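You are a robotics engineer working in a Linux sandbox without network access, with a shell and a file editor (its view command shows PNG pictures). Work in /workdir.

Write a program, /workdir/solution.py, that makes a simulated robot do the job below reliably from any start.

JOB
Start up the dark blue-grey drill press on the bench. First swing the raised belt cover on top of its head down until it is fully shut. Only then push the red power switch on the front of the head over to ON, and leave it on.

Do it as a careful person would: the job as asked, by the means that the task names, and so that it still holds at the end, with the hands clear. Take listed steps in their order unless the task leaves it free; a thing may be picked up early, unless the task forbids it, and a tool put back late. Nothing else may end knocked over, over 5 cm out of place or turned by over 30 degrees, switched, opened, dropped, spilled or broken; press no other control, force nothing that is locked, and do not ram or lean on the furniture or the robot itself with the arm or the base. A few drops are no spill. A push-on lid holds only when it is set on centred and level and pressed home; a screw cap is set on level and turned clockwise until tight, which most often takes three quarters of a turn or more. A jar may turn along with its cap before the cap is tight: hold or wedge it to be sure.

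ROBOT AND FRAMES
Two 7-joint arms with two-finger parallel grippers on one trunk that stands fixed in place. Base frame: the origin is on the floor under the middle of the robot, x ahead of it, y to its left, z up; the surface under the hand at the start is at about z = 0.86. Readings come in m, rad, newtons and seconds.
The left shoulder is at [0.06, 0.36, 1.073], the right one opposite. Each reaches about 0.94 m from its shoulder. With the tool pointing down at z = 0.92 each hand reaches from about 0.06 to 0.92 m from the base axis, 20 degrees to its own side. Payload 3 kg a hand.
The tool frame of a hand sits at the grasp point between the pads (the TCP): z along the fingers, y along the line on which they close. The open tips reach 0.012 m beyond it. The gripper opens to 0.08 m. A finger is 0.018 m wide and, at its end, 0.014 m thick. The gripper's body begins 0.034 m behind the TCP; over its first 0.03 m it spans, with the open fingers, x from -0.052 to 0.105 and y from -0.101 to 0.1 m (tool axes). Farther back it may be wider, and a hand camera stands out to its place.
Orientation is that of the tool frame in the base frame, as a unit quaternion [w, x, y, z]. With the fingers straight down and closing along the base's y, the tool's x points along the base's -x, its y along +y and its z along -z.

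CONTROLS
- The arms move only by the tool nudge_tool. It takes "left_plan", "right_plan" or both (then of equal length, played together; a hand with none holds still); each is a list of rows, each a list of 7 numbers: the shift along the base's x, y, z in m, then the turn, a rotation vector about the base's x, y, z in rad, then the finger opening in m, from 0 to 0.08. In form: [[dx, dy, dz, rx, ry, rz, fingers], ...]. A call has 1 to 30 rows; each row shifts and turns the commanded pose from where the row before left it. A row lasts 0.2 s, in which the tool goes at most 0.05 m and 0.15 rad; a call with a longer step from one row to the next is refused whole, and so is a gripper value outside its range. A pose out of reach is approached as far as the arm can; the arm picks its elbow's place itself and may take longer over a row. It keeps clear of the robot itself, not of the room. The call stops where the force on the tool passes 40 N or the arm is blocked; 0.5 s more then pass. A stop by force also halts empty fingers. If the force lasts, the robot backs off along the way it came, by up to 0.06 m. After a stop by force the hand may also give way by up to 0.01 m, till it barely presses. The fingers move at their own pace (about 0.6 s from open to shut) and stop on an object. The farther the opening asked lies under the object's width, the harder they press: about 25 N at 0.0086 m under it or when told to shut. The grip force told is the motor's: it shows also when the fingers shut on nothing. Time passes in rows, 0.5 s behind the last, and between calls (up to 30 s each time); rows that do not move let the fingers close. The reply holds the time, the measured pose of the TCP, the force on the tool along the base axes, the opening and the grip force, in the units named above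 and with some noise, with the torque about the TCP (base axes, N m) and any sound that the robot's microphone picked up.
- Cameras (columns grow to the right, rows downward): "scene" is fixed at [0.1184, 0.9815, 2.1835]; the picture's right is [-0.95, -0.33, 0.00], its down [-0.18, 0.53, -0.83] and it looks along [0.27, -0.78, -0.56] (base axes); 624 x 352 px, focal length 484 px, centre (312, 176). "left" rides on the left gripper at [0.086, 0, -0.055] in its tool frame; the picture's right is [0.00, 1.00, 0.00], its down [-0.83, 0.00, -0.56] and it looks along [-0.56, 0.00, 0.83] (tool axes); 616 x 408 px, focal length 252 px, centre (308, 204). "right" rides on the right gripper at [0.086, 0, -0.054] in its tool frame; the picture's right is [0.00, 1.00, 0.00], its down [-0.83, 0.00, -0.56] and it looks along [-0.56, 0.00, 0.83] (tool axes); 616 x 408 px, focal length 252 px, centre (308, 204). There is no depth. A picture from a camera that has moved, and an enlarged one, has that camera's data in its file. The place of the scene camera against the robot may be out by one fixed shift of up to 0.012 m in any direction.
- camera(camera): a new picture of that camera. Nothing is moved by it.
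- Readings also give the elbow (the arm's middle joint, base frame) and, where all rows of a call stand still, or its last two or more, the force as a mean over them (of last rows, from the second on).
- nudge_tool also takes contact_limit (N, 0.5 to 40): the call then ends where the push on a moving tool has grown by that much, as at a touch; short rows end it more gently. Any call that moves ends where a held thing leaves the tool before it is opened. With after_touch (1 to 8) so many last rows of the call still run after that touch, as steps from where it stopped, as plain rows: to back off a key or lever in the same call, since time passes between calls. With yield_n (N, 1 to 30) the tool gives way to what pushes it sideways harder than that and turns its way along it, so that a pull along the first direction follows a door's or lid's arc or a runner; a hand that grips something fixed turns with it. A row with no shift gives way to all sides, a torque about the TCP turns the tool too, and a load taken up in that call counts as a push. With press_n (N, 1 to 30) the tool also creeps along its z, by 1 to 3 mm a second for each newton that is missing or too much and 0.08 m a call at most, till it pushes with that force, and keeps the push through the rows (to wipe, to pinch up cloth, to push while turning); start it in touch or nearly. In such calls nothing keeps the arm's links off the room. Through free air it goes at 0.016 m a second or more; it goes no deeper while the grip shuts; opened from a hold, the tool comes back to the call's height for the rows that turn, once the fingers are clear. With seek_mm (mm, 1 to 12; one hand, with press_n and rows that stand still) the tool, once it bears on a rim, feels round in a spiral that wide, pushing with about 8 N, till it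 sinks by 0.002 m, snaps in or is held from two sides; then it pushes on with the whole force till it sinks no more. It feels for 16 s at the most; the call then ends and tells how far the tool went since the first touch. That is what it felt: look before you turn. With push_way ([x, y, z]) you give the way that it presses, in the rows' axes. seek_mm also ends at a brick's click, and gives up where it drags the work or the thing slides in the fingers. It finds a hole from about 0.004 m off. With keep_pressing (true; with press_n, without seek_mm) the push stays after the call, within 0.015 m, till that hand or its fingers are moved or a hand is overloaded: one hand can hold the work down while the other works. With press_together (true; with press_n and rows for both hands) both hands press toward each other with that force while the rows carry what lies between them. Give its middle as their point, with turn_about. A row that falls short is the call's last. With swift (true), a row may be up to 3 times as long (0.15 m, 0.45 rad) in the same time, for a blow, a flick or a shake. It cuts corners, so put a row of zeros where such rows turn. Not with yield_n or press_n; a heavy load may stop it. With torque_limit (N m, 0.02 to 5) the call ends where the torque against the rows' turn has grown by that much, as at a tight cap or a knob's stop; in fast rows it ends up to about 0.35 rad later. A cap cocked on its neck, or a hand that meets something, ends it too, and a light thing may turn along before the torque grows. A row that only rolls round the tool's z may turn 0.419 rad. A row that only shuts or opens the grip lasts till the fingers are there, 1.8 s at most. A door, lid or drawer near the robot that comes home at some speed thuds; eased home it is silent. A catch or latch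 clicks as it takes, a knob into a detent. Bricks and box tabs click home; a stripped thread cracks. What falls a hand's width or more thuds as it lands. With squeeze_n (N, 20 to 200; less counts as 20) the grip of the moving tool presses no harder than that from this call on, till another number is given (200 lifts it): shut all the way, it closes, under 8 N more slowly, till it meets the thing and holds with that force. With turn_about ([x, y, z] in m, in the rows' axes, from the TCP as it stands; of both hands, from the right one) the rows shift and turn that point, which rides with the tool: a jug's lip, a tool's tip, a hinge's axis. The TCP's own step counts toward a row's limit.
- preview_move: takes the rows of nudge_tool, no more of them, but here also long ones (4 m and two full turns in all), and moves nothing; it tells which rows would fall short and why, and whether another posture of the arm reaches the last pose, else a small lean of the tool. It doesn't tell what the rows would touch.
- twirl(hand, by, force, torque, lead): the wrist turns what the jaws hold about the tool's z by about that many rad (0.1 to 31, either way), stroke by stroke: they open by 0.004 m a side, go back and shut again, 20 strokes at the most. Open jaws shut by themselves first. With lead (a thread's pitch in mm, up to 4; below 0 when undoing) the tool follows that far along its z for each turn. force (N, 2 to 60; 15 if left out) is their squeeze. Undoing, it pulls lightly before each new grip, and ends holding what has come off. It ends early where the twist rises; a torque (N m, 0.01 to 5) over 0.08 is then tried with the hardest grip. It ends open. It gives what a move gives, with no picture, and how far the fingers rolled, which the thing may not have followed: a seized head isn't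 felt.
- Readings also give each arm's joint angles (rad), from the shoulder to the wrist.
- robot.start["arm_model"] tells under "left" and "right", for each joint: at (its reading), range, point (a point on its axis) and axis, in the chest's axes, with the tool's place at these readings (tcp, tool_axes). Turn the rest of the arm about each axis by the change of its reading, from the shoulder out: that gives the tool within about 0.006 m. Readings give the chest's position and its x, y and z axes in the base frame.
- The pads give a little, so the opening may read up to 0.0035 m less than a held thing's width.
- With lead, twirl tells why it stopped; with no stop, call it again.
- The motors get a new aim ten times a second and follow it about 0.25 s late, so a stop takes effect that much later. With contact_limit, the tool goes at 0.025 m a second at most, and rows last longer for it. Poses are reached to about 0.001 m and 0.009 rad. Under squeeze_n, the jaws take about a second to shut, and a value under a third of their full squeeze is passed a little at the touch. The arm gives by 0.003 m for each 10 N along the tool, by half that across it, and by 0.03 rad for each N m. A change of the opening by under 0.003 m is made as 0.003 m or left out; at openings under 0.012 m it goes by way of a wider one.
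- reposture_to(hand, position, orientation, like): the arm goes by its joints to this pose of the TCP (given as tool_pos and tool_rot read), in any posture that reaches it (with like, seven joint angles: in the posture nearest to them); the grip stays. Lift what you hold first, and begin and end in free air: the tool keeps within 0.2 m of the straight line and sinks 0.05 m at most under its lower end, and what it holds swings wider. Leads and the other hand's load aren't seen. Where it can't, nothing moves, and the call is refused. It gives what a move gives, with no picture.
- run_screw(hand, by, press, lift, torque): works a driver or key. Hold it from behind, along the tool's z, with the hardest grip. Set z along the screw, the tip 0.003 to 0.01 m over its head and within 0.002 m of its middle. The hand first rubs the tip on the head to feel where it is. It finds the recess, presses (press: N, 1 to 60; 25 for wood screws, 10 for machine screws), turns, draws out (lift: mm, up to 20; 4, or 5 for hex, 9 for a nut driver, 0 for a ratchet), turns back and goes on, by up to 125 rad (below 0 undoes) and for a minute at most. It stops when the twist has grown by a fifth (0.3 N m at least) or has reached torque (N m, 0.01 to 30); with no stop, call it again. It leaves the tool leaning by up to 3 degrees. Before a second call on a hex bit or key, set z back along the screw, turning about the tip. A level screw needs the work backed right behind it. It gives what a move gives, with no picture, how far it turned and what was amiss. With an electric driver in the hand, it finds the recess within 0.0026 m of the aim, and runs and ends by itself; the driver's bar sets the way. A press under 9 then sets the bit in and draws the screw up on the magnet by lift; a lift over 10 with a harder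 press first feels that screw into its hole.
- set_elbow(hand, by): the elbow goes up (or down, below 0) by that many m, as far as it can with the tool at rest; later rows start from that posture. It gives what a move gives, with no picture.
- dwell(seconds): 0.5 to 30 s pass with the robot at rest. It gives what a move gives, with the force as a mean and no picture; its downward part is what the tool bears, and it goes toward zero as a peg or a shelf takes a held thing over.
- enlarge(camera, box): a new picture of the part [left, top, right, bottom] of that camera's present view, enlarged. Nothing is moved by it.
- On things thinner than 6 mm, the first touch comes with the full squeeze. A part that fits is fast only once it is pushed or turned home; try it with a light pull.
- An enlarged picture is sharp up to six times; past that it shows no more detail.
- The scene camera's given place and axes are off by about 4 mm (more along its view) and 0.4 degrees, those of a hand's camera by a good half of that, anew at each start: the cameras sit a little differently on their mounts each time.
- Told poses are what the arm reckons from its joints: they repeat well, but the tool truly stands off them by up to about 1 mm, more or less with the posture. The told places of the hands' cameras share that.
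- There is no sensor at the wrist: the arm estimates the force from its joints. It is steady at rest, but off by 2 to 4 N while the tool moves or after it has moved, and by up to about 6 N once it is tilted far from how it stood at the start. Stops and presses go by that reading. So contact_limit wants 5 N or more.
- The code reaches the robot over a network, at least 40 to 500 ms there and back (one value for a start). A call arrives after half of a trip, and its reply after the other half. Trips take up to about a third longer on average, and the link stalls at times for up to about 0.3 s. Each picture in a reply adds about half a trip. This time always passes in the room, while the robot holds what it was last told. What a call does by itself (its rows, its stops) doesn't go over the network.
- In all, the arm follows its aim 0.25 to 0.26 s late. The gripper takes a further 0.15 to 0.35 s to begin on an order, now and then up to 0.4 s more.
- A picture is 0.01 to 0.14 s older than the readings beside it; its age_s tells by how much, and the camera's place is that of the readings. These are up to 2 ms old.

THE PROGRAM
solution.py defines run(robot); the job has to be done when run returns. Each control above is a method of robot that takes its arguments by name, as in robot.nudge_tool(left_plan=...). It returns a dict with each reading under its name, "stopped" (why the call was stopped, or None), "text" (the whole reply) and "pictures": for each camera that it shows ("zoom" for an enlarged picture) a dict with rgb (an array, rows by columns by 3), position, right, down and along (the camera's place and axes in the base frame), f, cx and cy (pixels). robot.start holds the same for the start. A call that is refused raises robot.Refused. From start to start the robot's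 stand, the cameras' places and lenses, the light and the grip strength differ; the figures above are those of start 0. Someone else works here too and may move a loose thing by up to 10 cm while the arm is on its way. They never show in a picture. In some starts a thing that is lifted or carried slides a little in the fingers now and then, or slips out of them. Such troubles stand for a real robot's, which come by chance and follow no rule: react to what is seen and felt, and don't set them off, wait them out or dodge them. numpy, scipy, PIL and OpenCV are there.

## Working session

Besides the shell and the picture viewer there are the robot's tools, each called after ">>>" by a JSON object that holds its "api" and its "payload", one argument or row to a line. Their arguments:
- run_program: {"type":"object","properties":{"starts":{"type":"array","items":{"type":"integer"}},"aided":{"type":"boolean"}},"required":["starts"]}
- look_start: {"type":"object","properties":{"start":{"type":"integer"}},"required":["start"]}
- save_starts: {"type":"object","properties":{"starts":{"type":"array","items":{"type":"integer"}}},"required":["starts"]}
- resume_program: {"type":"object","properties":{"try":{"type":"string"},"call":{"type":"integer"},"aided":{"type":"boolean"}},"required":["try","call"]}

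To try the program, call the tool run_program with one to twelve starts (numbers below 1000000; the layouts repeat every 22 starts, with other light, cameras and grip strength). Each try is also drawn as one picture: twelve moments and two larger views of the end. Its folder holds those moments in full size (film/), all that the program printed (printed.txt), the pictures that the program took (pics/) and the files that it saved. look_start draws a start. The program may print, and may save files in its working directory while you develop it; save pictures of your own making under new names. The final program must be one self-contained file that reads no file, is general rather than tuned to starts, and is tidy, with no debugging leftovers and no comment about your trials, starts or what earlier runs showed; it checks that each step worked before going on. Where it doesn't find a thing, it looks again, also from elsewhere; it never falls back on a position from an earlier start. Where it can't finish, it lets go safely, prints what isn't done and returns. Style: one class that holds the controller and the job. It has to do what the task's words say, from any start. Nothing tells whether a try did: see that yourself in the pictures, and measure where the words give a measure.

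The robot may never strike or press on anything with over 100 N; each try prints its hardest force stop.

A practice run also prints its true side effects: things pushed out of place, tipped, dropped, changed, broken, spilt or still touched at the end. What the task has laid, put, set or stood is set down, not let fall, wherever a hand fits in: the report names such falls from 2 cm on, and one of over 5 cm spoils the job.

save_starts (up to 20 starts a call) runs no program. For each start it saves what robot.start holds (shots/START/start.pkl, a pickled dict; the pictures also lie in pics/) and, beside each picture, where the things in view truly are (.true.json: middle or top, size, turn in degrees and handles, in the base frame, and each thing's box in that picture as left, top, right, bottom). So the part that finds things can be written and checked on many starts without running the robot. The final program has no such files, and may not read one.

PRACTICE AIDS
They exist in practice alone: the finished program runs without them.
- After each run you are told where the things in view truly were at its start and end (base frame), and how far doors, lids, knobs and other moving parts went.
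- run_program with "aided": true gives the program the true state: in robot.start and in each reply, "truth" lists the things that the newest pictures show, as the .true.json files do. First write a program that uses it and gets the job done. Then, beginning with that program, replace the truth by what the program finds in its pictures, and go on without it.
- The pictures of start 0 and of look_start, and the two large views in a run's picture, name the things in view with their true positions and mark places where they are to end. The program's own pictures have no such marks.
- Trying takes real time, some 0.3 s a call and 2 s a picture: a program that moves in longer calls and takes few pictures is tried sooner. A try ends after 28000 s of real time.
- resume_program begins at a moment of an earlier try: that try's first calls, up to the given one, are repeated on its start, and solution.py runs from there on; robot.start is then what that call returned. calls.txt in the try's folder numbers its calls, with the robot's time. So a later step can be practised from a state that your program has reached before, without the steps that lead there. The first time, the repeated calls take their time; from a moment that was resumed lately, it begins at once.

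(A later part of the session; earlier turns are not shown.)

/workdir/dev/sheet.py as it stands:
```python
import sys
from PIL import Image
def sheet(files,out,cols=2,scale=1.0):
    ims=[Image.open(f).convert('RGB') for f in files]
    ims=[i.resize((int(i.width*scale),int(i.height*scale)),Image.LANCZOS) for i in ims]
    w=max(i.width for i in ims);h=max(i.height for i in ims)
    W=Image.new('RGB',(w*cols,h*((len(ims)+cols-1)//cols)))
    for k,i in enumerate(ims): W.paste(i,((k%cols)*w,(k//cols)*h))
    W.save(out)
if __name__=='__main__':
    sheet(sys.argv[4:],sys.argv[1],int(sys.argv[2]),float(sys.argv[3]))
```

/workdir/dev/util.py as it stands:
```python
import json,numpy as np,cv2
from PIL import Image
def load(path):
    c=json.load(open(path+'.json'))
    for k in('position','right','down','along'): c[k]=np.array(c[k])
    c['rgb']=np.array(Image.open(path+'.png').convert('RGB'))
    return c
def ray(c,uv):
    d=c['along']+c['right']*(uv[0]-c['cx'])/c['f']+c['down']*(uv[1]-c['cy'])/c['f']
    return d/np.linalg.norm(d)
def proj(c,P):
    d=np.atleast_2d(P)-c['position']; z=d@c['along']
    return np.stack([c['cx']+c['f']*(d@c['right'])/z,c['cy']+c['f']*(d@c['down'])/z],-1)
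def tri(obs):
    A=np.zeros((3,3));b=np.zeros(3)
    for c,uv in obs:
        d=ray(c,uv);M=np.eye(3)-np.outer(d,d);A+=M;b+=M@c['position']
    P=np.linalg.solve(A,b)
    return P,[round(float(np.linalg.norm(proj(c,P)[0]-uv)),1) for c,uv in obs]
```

```bash
cd /workdir; tail -3 runs/005_start2/calls.txt; cat > solution.py <<'EOF'
import numpy as np
from scipy.spatial.transform import Rotation as Rot

def quat2R(q): return Rot.from_quat([q[1],q[2],q[3],q[0]]).as_matrix()
def rv(v): return Rot.from_rotvec(v).as_matrix()

def run(robot):
    st = dict(robot.start)
    side='right'
    log=open('log.txt','w')
    def show(tag,r):
        st.update(r)
        extra=[l for l in r['text'].split('\n') if not l.startswith(('left','right','chest','time'))]
        T={t['name']:t.get('now') for t in r.get('truth',[])}
        r=st
        print(tag,r['time'],r['right_tool_pos'],r['right_ft_force'],r['right_gripper_width'],r['right_gripper_force'],r['right_joint angles'],r['stopped'],extra,T.get('belt cover'),T.get('drill press switch'),T.get('drill press chuck'),file=log,flush=True)
    def go(p, R, w=0.08, **kw):
        p0=np.array(st[side+'_tool_pos']); R0=quat2R(st[side+'_tool_rot'])
        d=np.array(p)-p0; v=Rot.from_matrix(R@R0.T).as_rotvec()
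        n=int(max(np.linalg.norm(d)/0.035,np.linalg.norm(v)/0.12))+1
        rows=[list(d/n)+list(v/n)+[w]]*n+[[0]*6+[w]]
        show('go',robot.nudge_tool(**{side+'_plan':rows},**kw))
    show('d',robot.dwell(seconds=0.5))
    sw=np.array([0.585,-0.095,1.338])
    R0=rv([0,np.pi,0])
    R=rv([0,-np.radians(56),0])@R0
    def aim(p):
        c=robot.camera(camera='right')['pictures']['right']
        return c
    def zoom(c,p,half):
        d=np.array(p)-c['position']; z=d@c['along']
        u=c['cx']+c['f']*(d@c['right'])/z; v=c['cy']+c['f']*(d@c['down'])/z
        a=half*c['f']/z; b=a*408/616
        robot.enlarge(camera='right',box=[int(max(u-a,0)),int(max(v-b,0)),int(min(u+a,616)),int(min(v+b,408))])
    H=rv([0,-np.pi/2,0])@R0
    for dy,dz,yaw in [(0.0,0.16,0),(-0.16,0.12,0.5)]:
        go([sw[0]-0.17,sw[1]+dy,sw[2]+dz],rv([0,0,yaw])@R)
        c=aim(sw); zoom(c,sw+[0,0.0,0.12],0.12)
    go(sw+[-0.08,0,-0.04],H,0.0)
    robot.camera(camera='right')
    go(sw+[-0.012-0.017,0,-0.04],H,0.0,contact_limit=8)
    robot.camera(camera='right')
    for k in range(16):
        show('up',robot.nudge_tool(right_plan=[[0,0,0.01 if k==0 else 0.002,0,0,0,0]]+[[0]*7]*3))
        if np.linalg.norm(st['right_ft_force'])>15: break
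    robot.camera(camera='right')
    go(np.array(st['right_tool_pos'])+[-0.06,0,-0.01],H,0.0)
    for dy,dz,yaw in [(0.0,0.12,0),(-0.16,0.12,0.5)]:
        go([sw[0]-0.17,sw[1]+dy,sw[2]+dz],rv([0,0,yaw])@R)
        c=aim(sw); zoom(c,sw,0.07)
    show('d',robot.dwell(seconds=2))
EOF
```

```text
44 45.8 s nudge_tool
45 47.2 s nudge_tool
46 47.4 s camera
```

>>> {"api": "resume_program", "payload": {
  "try": "runs/005_start2",
  "call": 45,
  "aided": true
}}

```text
start 2: the program ran to its end; ended at 91 s after 35 calls; force stops 0; side effects: none; picture: runs/006_start2/film.png
truly, at the start (base frame, m): belt cover middle [0.755, -0.033, 1.53], turned to 60.0 degrees (shut 0.0, open 100.0); drill press switch middle [0.57, -0.095, 1.331], turned to -0.0 degrees (shut 0.0, open 50.0); drill press feed lever middle [0.67, -0.181, 1.33], turned to -0.0 degrees (shut 0.0, open 160.0); drill press chuck middle [0.635, -0.095, 1.212], turned to 0.0 degrees (shut 0.0, open 360.0); cup lid middle [0.471, -0.452, 1.032], turned -62.0 degrees; drill vise jaw middle [0.58, -0.095, 1.069], slid to -0.0 (shut 0.0, open 0.028); drill vise screw middle [0.503, -0.095, 1.07], turned to -0.0 degrees (shut 0.0, open 2520.0); table crank middle [0.77, -0.167, 1.068], turned to -0.0 degrees (shut -2160.0, open 720.0); drill press table middle [0.64, -0.095, 1.041], slid to 0.06 (shut 0.0, open 0.08); paper coffee cup middle [0.579, -0.256, 0.941], turned -62.0 degrees; paper coffee cup middle [0.471, -0.452, 0.941], turned -62.0 degrees; tape measure middle [0.539, 0.532, 0.895], turned -50.0 degrees
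truly, at the end (base frame, m): belt cover middle [0.755, -0.096, 1.47], turned to -0.0 degrees (shut 0.0, open 100.0); drill press switch middle [0.57, -0.095, 1.345], turned to 50.0 degrees (shut 0.0, open 50.0); drill press feed lever middle [0.67, -0.181, 1.33], turned to -0.0 degrees (shut 0.0, open 160.0); drill press quill middle [0.635, -0.095, 1.302], slid to 0.0 (shut 0.0, open 0.07); drill press chuck middle [0.635, -0.095, 1.212], turned to 114974.7 degrees (shut 0.0, open 360.0); drill vise screw middle [0.503, -0.095, 1.07], turned to -0.0 degrees (shut 0.0, open 2520.0); tape measure middle [0.539, 0.532, 0.895], turned -50.0 degrees
truly, parts that move: belt cover turns from 0 (shut) to 100 (open) degrees: 60 at the start, -0 to 60 on the way, -0 at the end; drill press switch turns from 0 (shut) to 50 (open) degrees: -0 at the start, -0 to 50 on the way, 50 at the end; drill press feed lever turns from 0 (shut) to 160 (open) degrees: -0 at the start, -0 to -0 on the way, -0 at the end; drill press chuck turns from 0 (shut) to 360 (open) degrees: 0 at the start, 0 to 114975 on the way, 114975 at the end; drill vise jaw slides from 0 (shut) to 28 (open) mm: -0 at the start, -0 to -0 on the way, -0 at the end; drill vise screw turns from 0 (shut) to 2520 (open) degrees: -0 at the start, -0 to -0 on the way, -0 at the end; table crank turns from -2160 (shut) to 720 (open) degrees: -0 at the start, -0 to -0 on the way, -0 at the end; drill press table slides from 0 (shut) to 80 (open) mm: 60 at the start, 60 to 60 on the way, 60 at the end
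```

```bash
cd /workdir; cut -c1-230 runs/006_start2/log.txt; cd runs/006_start2/pics; ls *.png | tr '\n' ' '; python3 /workdir/dev/sheet.py /workdir/pics/a.png 4 0.75 $(ls *.png | grep -v 000_ | tail -11)
```

```text
d 48.4 [0.4616, -0.1264, 1.4559] [0.3, 2.2, 0.5] 0.0494 0.1 [-0.508, -1.045, 0.791, 2.377, 0.555, 0.065, 1.677] None [] -0.0 -0.0 0.0
go 52.1 [0.416, -0.0952, 1.4978] [-0.1, 0.4, -1.2] 0.0799 0.1 [-0.091, -0.74, 0.52, 1.897, -0.054, 1.005, 0.487] None [] -0.0 -0.0 0.0
go 54.3 [0.4144, -0.2556, 1.4579] [0.3, 0.8, -0.1] 0.0799 0.1 [0.379, -0.925, -0.089, 2.246, 0.14, 0.859, -0.255] None [] -0.0 -0.0 0.0
go 57.0 [0.5057, -0.0958, 1.2983] [1.7, 0.6, 0.0] 0.0079 0.1 [-0.67, -1.035, 1.112, 2.588, 0.316, -0.284, 0.588] None [] -0.0 -0.0 0.0
go 60.0 [0.5549, -0.0948, 1.2985] [-0.8, 1.6, -0.4] 0.0 17.4 [-0.845, -0.937, 1.199, 2.473, 0.284, -0.353, 0.585] None [] -0.0 -0.0 0.0
up 61.6 [0.5549, -0.0946, 1.3082] [0.5, 0.8, -1.1] 0.0 17.1 [-0.836, -0.929, 1.18, 2.459, 0.278, -0.335, 0.574] None [] -0.0 -0.0 0.0
up 63.0 [0.555, -0.0948, 1.3102] [0.8, 1.1, -1.6] 0.0 17.3 [-0.834, -0.929, 1.176, 2.456, 0.276, -0.332, 0.572] None [] -0.0 -0.0 0.0
up 64.5 [0.5551, -0.0943, 1.3124] [1.1, 1.2, -1.2] 0.0 16.7 [-0.833, -0.927, 1.171, 2.452, 0.274, -0.326, 0.569] None [] -0.0 -0.0 0.0
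up 65.9 [0.5547, -0.0944, 1.3136] [0.3, 1.5, -3.1] 0.0 17.3 [-0.831, -0.927, 1.169, 2.45, 0.272, -0.323, 0.569] None [] -0.0 1.9 0.0
up 67.4 [0.5548, -0.0942, 1.3162] [0.0, 1.2, -2.5] 0.0 17.7 [-0.827, -0.925, 1.164, 2.447, 0.272, -0.318, 0.565] None [] -0.0 7.4 0.0
up 68.8 [0.5544, -0.0942, 1.318] [0.2, 1.8, -2.7] 0.0 17.4 [-0.826, -0.923, 1.161, 2.445, 0.271, -0.314, 0.564] None [] -0.0 11.0 0.0
up 70.2 [0.5554, -0.0939, 1.3199] [0.8, 1.0, -1.4] 0.0 17.5 [-0.827, -0.922, 1.159, 2.438, 0.269, -0.311, 0.562] None [] -0.0 14.9 0.0
up 71.7 [0.555, -0.094, 1.322] [0.7, 1.6, -2.3] 0.0 17.0 [-0.824, -0.92, 1.154, 2.436, 0.267, -0.307, 0.56] None [] -0.0 19.0 0.0
up 73.1 [0.5549, -0.0939, 1.324] [0.7, 1.7, -1.8] 0.0 17.9 [-0.82, -0.92, 1.148, 2.435, 0.265, -0.304, 0.559] None [] -0.0 22.8 0.0
up 74.5 [0.5549, -0.0939, 1.326] [1.0, 1.6, -0.9] 0.0 17.4 [-0.82, -0.918, 1.145, 2.431, 0.264, -0.3, 0.557] None ['heard: click'] -0.0 50.0 5945.6
up 76.0 [0.555, -0.0941, 1.328] [1.2, 1.5, -0.7] 0.0 17.1 [-0.819, -0.916, 1.141, 2.428, 0.264, -0.297, 0.553] None [] -0.0 50.0 15349.2
up 77.4 [0.5549, -0.094, 1.3301] [0.6, 1.1, -0.8] 0.0 17.5 [-0.815, -0.915, 1.138, 2.424, 0.262, -0.291, 0.552] None [] -0.0 50.0 24687.0
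up 78.8 [0.5549, -0.0939, 1.3318] [0.3, 0.9, -1.0] 0.0 17.3 [-0.815, -0.913, 1.133, 2.423, 0.26, -0.288, 0.55] None [] -0.0 50.0 34024.9
up 80.4 [0.5549, -0.0939, 1.3329] [-0.4, 1.3, -5.4] 0.0 17.4 [-0.812, -0.913, 1.129, 2.421, 0.258, -0.284, 0.548] None [] -0.0 50.0 44677.9
up 81.9 [0.5549, -0.0939, 1.3331] [-1.4, 1.7, -16.0] 0.0 17.4 [-0.805, -0.909, 1.124, 2.419, 0.257, -0.274, 0.545] None [] -0.0 50.0 54213.0
go 83.5 [0.4948, -0.0942, 1.3269] [-0.4, 2.7, -0.5] 0.0 17.4 [-0.62, -1.042, 1.04, 2.564, 0.298, -0.227, 0.552] None [] -0.0 50.0 64537.2
go 85.6 [0.4151, -0.0953, 1.4576] [-0.6, 0.4, -1.0] 0.0799 0.0 [-0.281, -0.901, 0.609, 2.04, 0.195, 0.929, 0.332] None [] -0.0 50.0 78807.0
go 87.9 [0.4153, -0.2544, 1.4582] [0.3, -0.9, -0.1] 0.0799 0.1 [0.159, -0.915, 0.021, 2.234, 0.356, 0.897, -0.396] None [] -0.0 50.0 93537.1
d 91.0 [0.4153, -0.254, 1.4584] [0.5, -0.8, -0.3] 0.0799 0.1 [0.157, -0.915, 0.023, 2.234, 0.356, 0.897, -0.394] None [] -0.0 50.0 114119.8
057_right.png 059_zoom.png 061_right.png 062_zoom.png 064_right.png 067_right.png 086_right.png 090_right.png 091_zoom.png 093_right.png 094_zoom.png 
```

View /workdir/pics/a.png

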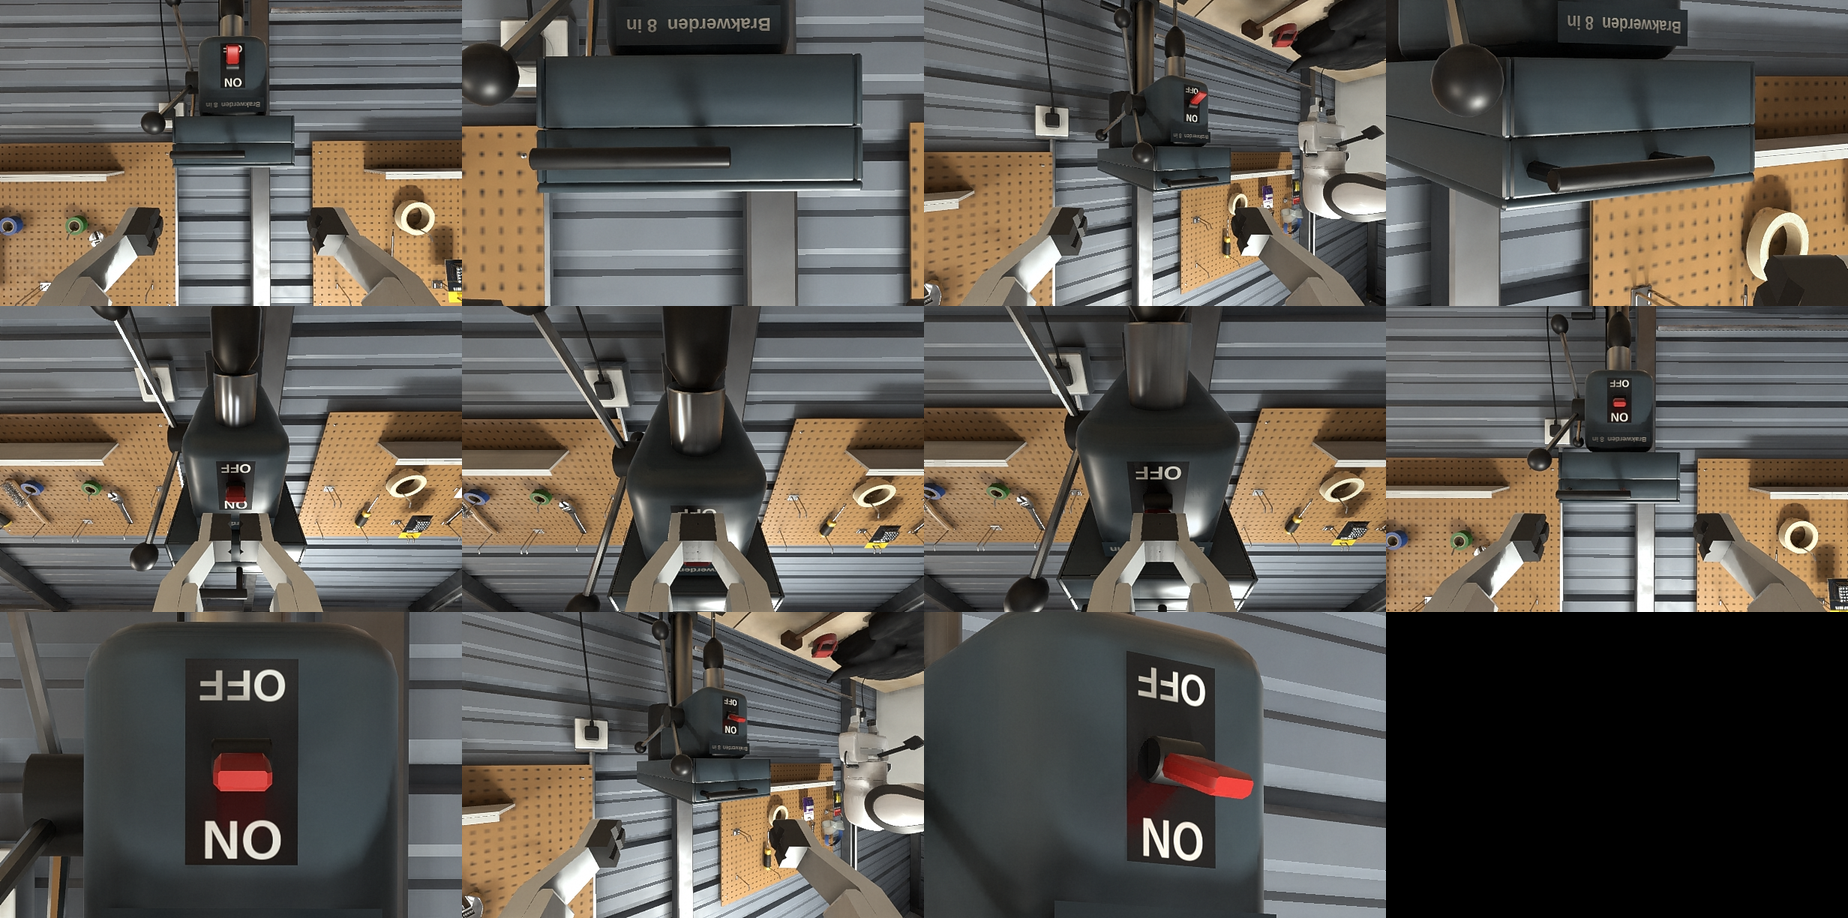

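```bash
cd /workdir; cat > solution.py <<'EOF'
"""Start the drill press: shut its belt cover, then push its power switch over to ON."""
import itertools

import cv2
import numpy as np
from scipy.spatial.transform import Rotation

X, Y, Z = np.eye(3)


def run(robot):
    DrillPressStarter(robot).run()


class DrillPressStarter:
    """Finds the drill press with the hand cameras and works it with the nearer hand.

    The machine's frame has its origin on the switch's pivot, x into the head, y to the
    left and z up. Its place, its yaw and the cover's angle come from fitting the outline
    below to the edges in the pictures.
    """

    # The machine (m). The cover and its handle bar are given from the hinge, as when shut.
    FRONT_X = -0.015
    TRAY = ((-0.080, 0.080), (0.073, 0.107))
    SWITCH_PLATE = ((-0.017, 0.017), (-0.031, 0.031))
    HINGE = np.array([0.0, 0.082, 0.108])
    COVER = ((-0.162, -0.002), (0.0, 0.031))
    BAR = np.array([-0.043, -0.112, 0.014])
    BAR_LENGTH, BAR_RADIUS = 0.084, 0.0055
    PADDLE_OFF = np.array([-0.018, 0.0, -0.007])
    SHUT_ANGLE = np.radians(1.2)

    # Camera places: (x, y to the hand's own side, z) in the base frame, and in the machine's.
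    LOOKOUTS = ((0.27, 0.32, 1.45), (0.27, 0.22, 1.33), (0.27, 0.42, 1.55))
    CLOSE_VIEWS = ((-0.27, -0.16, 0.16), (-0.30, -0.03, 0.16), (-0.28, 0.11, 0.16))

    # The hand (m).
    OPEN, APPROACH_GAP, LOOSE_GAP = 0.08, 0.05, 0.018
    TIP_LENGTH = 0.012
    STANDOFF = 0.08
    LEVEL_TOOL = np.column_stack([-Z, Y, X])
    ATTEMPTS = 3

    def __init__(self, robot):
        self.robot = robot
        self.state = dict(robot.start)
        self.home = {hand: self.tool_pose(hand) for hand in ("left", "right")}
        self.hand = None
        self.origin = None
        self.yaw = 0.0
        self.cover_angle = None
        self.switch_is_on = False
        self.at_machine = False

    # ------------------------------------------------------------------ the job

    def run(self):
        steps = [("find the drill press", self.find_machine),
                 ("shut the belt cover", self.shut_cover),
                 ("switch the drill press on", self.switch_on)]
        for index, (_, step) in enumerate(steps):
            try:
                step()
            except (RuntimeError, self.robot.Refused) as error:
                self.let_go()
                print(f"Not done: {', '.join(name for name, _ in steps[index:])} ({error}).")
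                return
        print("Done: the belt cover is shut and the switch is ON.")

    def find_machine(self):
        """Look ahead with both hands until a red thing proves to be the machine's switch."""
        for hand in self.home:
            self.move(hand, *self.tucked_pose(hand), self.OPEN)
        views = []
        for x, y, z in self.LOOKOUTS:
            for hand, side in (("left", 1), ("right", -1)):
                eye = np.array([x, side * y, z])
                views.append(self.look(hand, eye, eye + X - 0.45 * side * Y - 0.1 * Z))
            fits = [self.fit_machine(views, paddle) for paddle in self.find_paddles(views)]
            fits = [fit for fit in fits if fit is not None]
            if fits:
                self.adopt(max(fits, key=lambda fit: fit[1])[0])
                break
        else:
            raise RuntimeError("no drill press in view")
        self.hand, idle = ("left", "right") if self.origin[1] > 0 else ("right", "left")
        self.move(idle, *self.tucked_pose(idle), self.OPEN)
        self.inspect()

    def shut_cover(self):
        for _ in range(self.ATTEMPTS):
            if self.take_handle():
                self.swing_down()
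            self.let_go()
            self.inspect()
            if self.cover_angle < self.SHUT_ANGLE:
                return
        raise RuntimeError(f"the cover stands {np.degrees(self.cover_angle):.0f} degrees open")

    def switch_on(self):
        for attempt in range(self.ATTEMPTS):
            self.push_paddle(extra=0.002 * attempt)
            self.inspect()
            if self.cover_angle >= self.SHUT_ANGLE:
                raise RuntimeError("the cover no longer looks shut")
            if self.switch_is_on:
                return
        raise RuntimeError("the switch does not stay at ON")

    def take_handle(self):
        """Put the fingers round the handle bar and feel that it is between them."""
        bar, grasp = self.handle_pose(self.cover_angle)
        self.move(self.hand, bar - self.STANDOFF * grasp[:, 2], grasp, self.APPROACH_GAP)
        self.settle(bar - self.STANDOFF * grasp[:, 2], grasp, self.APPROACH_GAP)
        self.at_machine = True
        if self.glide(bar, grasp, self.APPROACH_GAP, contact_limit=12)["stopped"]:
            return False
        self.play(self.hand, [[0.0] * 7], squeeze_n=20)
        width = self.state[f"{self.hand}_gripper_width"]
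        return abs(width - 2 * self.BAR_RADIUS) < 0.006

    def swing_down(self):
        """Lead the bar round the hinge in loose fingers, and ease the cover onto its seat."""
        self.play(self.hand, [[0.0] * 6 + [self.LOOSE_GAP]])
        quick = max(self.cover_angle - np.radians(6), 0.0)
        slow = self.cover_angle - quick + np.radians(6)
        if quick > 0 and self.swing(quick, np.radians(2.5), contact_limit=20)["stopped"]:
            return
        self.swing(slow, np.radians(0.4), contact_limit=8)

    def swing(self, angle, step, **limits):
        count = int(np.ceil(angle / step))
        row = [0.0, 0.0, 0.0, *(self.axes()[:, 0] * angle / count), self.LOOSE_GAP]
        hinge = self.to_base(self.HINGE + self.BAR[0] * X)
        for first in range(0, count, 30):
            about = hinge - self.tool_pose(self.hand)[0]
            reply = self.play(self.hand, [row] * min(30, count - first), turn_about=about.tolist(), **limits)
            if reply["stopped"]:
                break
        return reply

    def push_paddle(self, extra):
        """Lift the paddle from below with the shut fingertips until it has snapped over."""
        tool = self.axes() @ self.LEVEL_TOOL
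        under = np.array([-0.017 - self.TIP_LENGTH, 0.0, -0.038])
        over = np.array([under[0], 0.0, -0.007 + extra])
        front = self.to_base(under - self.STANDOFF * X)
        self.move(self.hand, front, tool, 0.0)
        self.settle(front, tool, 0.0)
        self.at_machine = True
        if not self.glide(self.to_base(under), tool, 0.0, contact_limit=12)["stopped"]:
            self.glide(self.to_base(over), tool, 0.0, step=0.002, contact_limit=10)
            self.glide(self.to_base(under), tool, 0.0, step=0.01)
        self.back_away(0.0)

    def let_go(self):
        """Open the fingers and draw them clear, if they are at the machine."""
        if self.at_machine:
            self.play(self.hand, [[0.0] * 6 + [self.APPROACH_GAP]])
            self.back_away(self.APPROACH_GAP)

    def back_away(self, gap):
        position, tool = self.tool_pose(self.hand)
        self.move(self.hand, position - self.STANDOFF * tool[:, 2], tool, gap)
        self.at_machine = False

    def inspect(self):
        """Measure the machine's place, the cover's angle and the switch from close by."""
        for shift in (0.0, 0.03, -0.03):
            aim = self.to_base([0.0, 0.0, 0.14])
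            views = [self.look(self.hand, self.to_base(np.add(eye, shift * (Y + Z))), aim)
                     for eye in self.CLOSE_VIEWS]
            for paddle in self.find_paddles(views):
                if np.linalg.norm(paddle - self.origin) > 0.06:
                    continue
                fit = self.fit_machine(views, paddle)
                if fit is not None:
                    self.adopt(fit[0])
                    self.switch_is_on = paddle[2] > self.origin[2] + 0.003
                    print('DBG', np.round(self.origin, 4), np.degrees([self.yaw, self.cover_angle]).round(2), round(fit[1], 2), np.round(paddle - self.origin, 4))
                    return
        raise RuntimeError("the machine's front cannot be made out")

    # ------------------------------------------------------------------ the machine's frame

    def adopt(self, fit):
        self.origin, self.yaw, self.cover_angle = fit[:3], fit[3], fit[4]

    def axes(self):
        return self.turn(self.yaw * Z)

    def to_base(self, point):
        return self.origin + self.axes() @ point

    def handle_pose(self, angle):
        """The tool on the bar's middle, closing across it, with the camera on the hinge's side."""
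        lifted = self.turn(-angle * X)
        grasp = self.axes() @ lifted @ self.turn(np.pi / 2 * X) @ self.LEVEL_TOOL
        return self.to_base(self.HINGE + lifted @ self.BAR), grasp

    @staticmethod
    def turn(vector):
        return Rotation.from_rotvec(vector).as_matrix()

    # ------------------------------------------------------------------ moving

    def tool_pose(self, hand):
        w, x, y, z = self.state[f"{hand}_tool_rot"]
        return np.array(self.state[f"{hand}_tool_pos"]), Rotation.from_quat([x, y, z, w]).as_matrix()

    def tucked_pose(self, hand):
        """The hand's first pose, drawn back toward its shoulder."""
        position, tool = self.home[hand]
        return np.array([min(position[0], 0.36), position[1], position[2] + 0.03]), tool

    def play(self, hand, rows, **options):
        reply = self.robot.nudge_tool(**{f"{hand}_plan": rows}, **options)
        self.state.update(reply)
        print('DBG', reply['time'], hand, reply[f'{hand}_tool_pos'], reply[f'{hand}_ft_force'], reply[f'{hand}_gripper_width'], reply[f'{hand}_joint angles'][5], reply['stopped'], [l for l in reply['text'].split('\n') if not l.startswith(('left', 'right', 'chest', 'time'))])
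        return reply

    def line(self, hand, position, tool, gap, step):
        """Rows that take the hand straight to a pose."""
        here, axes = self.tool_pose(hand)
        shift = position - here
        turn = Rotation.from_matrix(tool @ axes.T).as_rotvec()
        count = int(np.ceil(max(np.linalg.norm(shift) / step, np.linalg.norm(turn) / 0.12, 1)))
        count = min(count, 29)
        return [[*(shift / count), *(turn / count), gap]] * count + [[0.0] * 6 + [gap]]

    def move(self, hand, position, tool, gap):
        """Go through free air, and check that the hand has arrived."""
        for _ in range(2):
            reply = self.play(hand, self.line(hand, position, tool, gap, 0.035))
            if reply["stopped"]:
                raise RuntimeError(f"the {hand} arm was stopped: {reply['stopped']}")
            if np.linalg.norm(self.tool_pose(hand)[0] - position) < 0.01:
                return
        raise RuntimeError(f"the {hand} hand cannot reach its aim")

    def settle(self, position, tool, gap):
        """Take out what error a long move has left, while the fingers reach their opening."""
        self.play(self.hand, self.line(self.hand, position, tool, gap, 0.005) + [[0.0] * 6 + [gap]])

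    def glide(self, position, tool, gap, step=0.005, **limits):
        """A short, slow move of the working hand near the machine."""
        return self.play(self.hand, self.line(self.hand, position, tool, gap, step), **limits)

    def look(self, hand, eye, aim):
        """Bring a hand's camera to eye, point it at aim and take a picture."""
        camera = self.robot.start["pictures"][hand]
        position, tool = self.home[hand]
        mount = tool.T @ np.column_stack([camera["right"], camera["down"], camera["along"]])
        offset = tool.T @ (camera["position"] - position)
        along = self.unit(aim - eye)
        right = self.unit(np.cross(Z, along))
        tool = np.column_stack([right, np.cross(along, right), along]) @ mount.T
        self.move(hand, eye - tool @ offset, tool, self.OPEN)
        return self.prepare(self.robot.camera(camera=hand)["pictures"][hand])

    # ------------------------------------------------------------------ seeing

    @staticmethod
    def unit(vector):
        return vector / np.linalg.norm(vector, axis=-1, keepdims=True)

    @classmethod
    def prepare(cls, picture):
        """Add to a picture its red spots and its gradients, coarse and fine."""
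        view = dict(picture)
        view["axes"] = np.column_stack([view["right"], view["down"], view["along"]])
        view["spots"] = cls.red_spots(view)
        level = np.log(view["rgb"].astype(np.float32) + 25)
        for name, sigma in (("coarse", 1.8), ("fine", 0.8)):
            smooth = cv2.GaussianBlur(level, (0, 0), sigma)
            slopes = [cv2.Sobel(smooth, cv2.CV_32F, dx, 1 - dx, scale=sigma / 8) for dx in (1, 0)]
            view[name] = slopes
        return view

    @classmethod
    def red_spots(cls, view):
        """The ray and the angular size of every bright red patch."""
        red, green, blue = cv2.split(cv2.GaussianBlur(view["rgb"].astype(np.float32), (0, 0), 0.7))
        mask = (red > 80) & (red - green > 0.35 * red) & (np.abs(green - blue) < 0.4 * (red - green))
        _, _, stats, middles = cv2.connectedComponentsWithStats(mask.astype(np.uint8))
        spots = []
        for area, (u, v) in zip(stats[1:, cv2.CC_STAT_AREA], middles[1:] + 0.5):
            if area >= 12:
                ray = view["axes"] @ [u - view["cx"], v - view["cy"], view["f"]]
                spots.append((cls.unit(ray), np.sqrt(area) / view["f"]))
        return spots

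    @staticmethod
    def find_paddles(views):
        """Places where the rays of red patches of a paddle's size meet, the best seen first."""
        def meet(rays):
            across = [np.eye(3) - np.outer(ray, ray) for _, ray in rays]
            pull = sum(a @ eye for a, (eye, _) in zip(across, rays))
            return np.linalg.lstsq(sum(across), pull, rcond=None)[0]

        def sightings(point):
            for view in views:
                sight = point - view["position"]
                for ray, size in view["spots"]:
                    miss = np.linalg.norm(np.cross(sight, ray))
                    if miss < 0.012 and 0.006 < size * (sight @ view["along"]) < 0.035:
                        yield view["position"], ray
                        break

        found = []
        for a, b in itertools.combinations(views, 2):
            for (ray_a, _), (ray_b, _) in itertools.product(a["spots"], b["spots"]):
                rays = list(sightings(meet([(a["position"], ray_a), (b["position"], ray_b)])))
                if len(rays) >= 2:
                    found.append((len(rays), meet(rays)))
        paddles = []
        for _, point in sorted(found, key=lambda item: -item[0]):
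            in_reach = np.linalg.norm(point[:2]) < 1.1
            if in_reach and all(np.linalg.norm(point - other) > 0.03 for other in paddles):
                paddles.append(point)
        return paddles

    def fit_machine(self, views, paddle):
        """Fit (x, y, z, yaw, cover angle) near a red paddle: the fit and its merit, or None."""
        def best(fits, parts, detail):
            return fits[np.argmax(sum(self.edge_strength(views, fits, part, detail) for part in parts))]

        shifts = np.array(list(itertools.product((-0.004, 0, 0.004), (-0.004, 0, 0.004), np.arange(-0.02, 0.007, 0.003))))
        fit = best(np.array([[*(paddle - self.turn(yaw * Z) @ self.PADDLE_OFF + shift), yaw, 0.0]
                             for yaw in np.radians(np.arange(-36, 37, 4)) for shift in shifts]), ["body"], "coarse")
        fit = best(np.array([[*fit[:4], angle] for angle in np.radians(np.arange(0, 106))]), ["cover"], "coarse")
        steps = np.array(list(itertools.product((0, -1, 1), repeat=5))) * [0.001, 0.001, 0.001, 0.01, 0.005]
        for scale, detail in ((2, "coarse"), (2, "coarse"), (1, "fine"), (1, "fine"), (0.5, "fine"), (0.25, "fine")):
            fit = best(fit + scale * steps, ["body", "cover"], detail)
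        beside = fit + 0.007 * np.array([[0, y, z, 0, 0] for y, z in itertools.product((0, -1, 1), repeat=2)])
        strengths = [self.edge_strength(views, beside, part, "fine") for part in ("body", "cover")]
        merit = min(strength[0] / (strength[1:].mean() + 1e-6) for strength in strengths)
        print('DBG fit', np.round(fit[:3], 4), np.degrees(fit[3:]).round(2), [round(s[0] / s[1:].mean(), 2) for s in strengths])
        return (fit, merit) if merit > 1.2 else None

    def outline(self, part):
        """Points along a part's edges, the edges' directions, and the radius where it is round."""
        def rectangle(x, ys, zs):
            return ([((x, ys[0], z), (x, ys[1], z), 0.0) for z in zs]
                    + [((x, y, zs[0]), (x, y, zs[1]), 0.0) for y in ys])

        if part == "body":
            edges = rectangle(self.FRONT_X, *self.TRAY) + rectangle(0.0, *self.SWITCH_PLATE)
        else:
            ends = self.BAR - self.BAR_LENGTH / 2 * Y, self.BAR + self.BAR_LENGTH / 2 * Y
            edges = rectangle(self.FRONT_X, *self.COVER) + [(*ends, side * self.BAR_RADIUS) for side in (-1, 1)]
        samples = [(np.add(a, t * np.subtract(b, a)), self.unit(np.subtract(b, a)), radius)
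                   for a, b, radius in edges for t in np.linspace(0.06, 0.94, 12)]
        return [np.array(column) for column in zip(*samples)]

    def edge_strength(self, views, fits, part, detail):
        """For each fit, how strongly the pictures change across the part's outline."""
        points, directions, radii = self.outline(part)
        axes = self.turn(np.outer(fits[:, 3], Z))
        origins = fits[:, :3]
        if part == "cover":
            origins = origins + axes @ self.HINGE
            axes = axes @ self.turn(np.outer(-fits[:, 4], X))
        points = origins[:, None] + points @ axes.transpose(0, 2, 1)
        directions = directions @ axes.transpose(0, 2, 1)
        total = 0.0
        for view in views:
            sight = (points - view["position"]) @ view["axes"]
            across = self.unit(np.cross(sight, directions @ view["axes"]))
            sight = sight + radii[:, None] * across
            depth = np.maximum(sight[..., 2], 0.01)
            u = (view["cx"] - 0.5 + view["f"] * sight[..., 0] / depth).astype(np.float32)
            v = (view["cy"] - 0.5 + view["f"] * sight[..., 1] / depth).astype(np.float32)
            normal = self.unit(across[..., :2])
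            slope = sum(cv2.remap(view[detail][k], u, v, cv2.INTER_LINEAR) * normal[..., k, None] for k in (0, 1))
            total = total + np.log1p(np.linalg.norm(slope, axis=-1) / 0.04).mean(axis=1)
        return total / len(views)
EOF
cat > dev/off.py <<'EOF'
import sys,time; sys.path.insert(0,'/workdir')
from util import *
import importlib,solution
S=solution.DrillPressStarter
np.set_printoptions(precision=4,suppress=True)
def mk(): return S.__new__(S)
def draw(s,views,fit,out,sc=3):
    tiles=[]
    for v in views:
        im=cv2.resize(v['rgb'],None,fx=sc,fy=sc,interpolation=cv2.INTER_CUBIC)
        A=s.turn(fit[3]*solution.Z); allp=[]
        for part in('body','cover'):
            P,D,r=s.outline(part); o=fit[:3];B=A
            if part=='cover': o=o+A@s.HINGE; B=A@s.turn(-fit[4]*solution.X)
            P=o+P@B.T;D=D@B.T
            P=P+r[:,None]*s.unit(np.cross(P-v['position'],D))
            uv=proj(v,P)*sc; allp.append(uv)
            for p in uv: cv2.circle(im,(int(p[0]),int(p[1])),1,(0,255,0) if part=='body' else (255,255,0),-1)
        c=np.vstack(allp); m=(c.min(0)+c.max(0))/2
        tiles.append(cv2.getRectSubPix(im,(620,800),(float(m[0]),float(m[1]))))
    Image.fromarray(np.hstack(tiles)).save(out)
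if __name__=='__main__':
    s=mk()
    for run,ids in (('005',(3,12)),('005',(3,21,12)),('005',(17,21,26)),('006',(57,61)),('006',(90,93))):
        views=[S.prepare(load(f'/workdir/runs/{run}_start2/pics/{n:03d}_right')) for n in ids]
        t=time.time();ps=S.find_paddles(views);print(ids,ps)
        for p in ps:
            f=s.fit_machine(views,p);print(time.time()-t)
            if f and ids==(3,21,12): draw(s,views,f[0],'/workdir/pics/a.png')
EOF
cd dev; python3 off.py
```

```text
(3, 12) [array([ 0.5676, -0.0923,  1.3301])]
DBG fit [ 0.5823 -0.0906  1.3378] [-3.57 58.72] [np.float64(1.49), np.float64(1.6)]
0.19050312042236328
(3, 21, 12) [array([ 0.5676, -0.0924,  1.3303]), array([ 0.431 , -0.0922,  1.3839])]
DBG fit [ 0.5843 -0.0921  1.3365] [-0.72 60.43] [np.float64(1.69), np.float64(1.74)]
0.21410703659057617
DBG fit [ 0.456  -0.0917  1.3949] [-2.29 -1.15] [np.float64(1.11), np.float64(1.36)]
1.0006320476531982
(17, 21, 26) [array([ 0.5673, -0.0918,  1.3306])]
DBG fit [ 0.5846 -0.0916  1.3371] [ 0.14 60.07] [np.float64(1.75), np.float64(1.62)]
0.20146656036376953
(57, 61) [array([ 0.5665, -0.0924,  1.3305])]
DBG fit [ 0.5837 -0.0921  1.3375] [0.57 0.21] [np.float64(1.89), np.float64(1.63)]
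0.13993096351623535
(90, 93) [array([ 0.5647, -0.0926,  1.3463])]
DBG fit [ 0.5837 -0.0921  1.3373] [0.43 0.21] [np.float64(1.94), np.float64(1.83)]
0.1399250030517578
```

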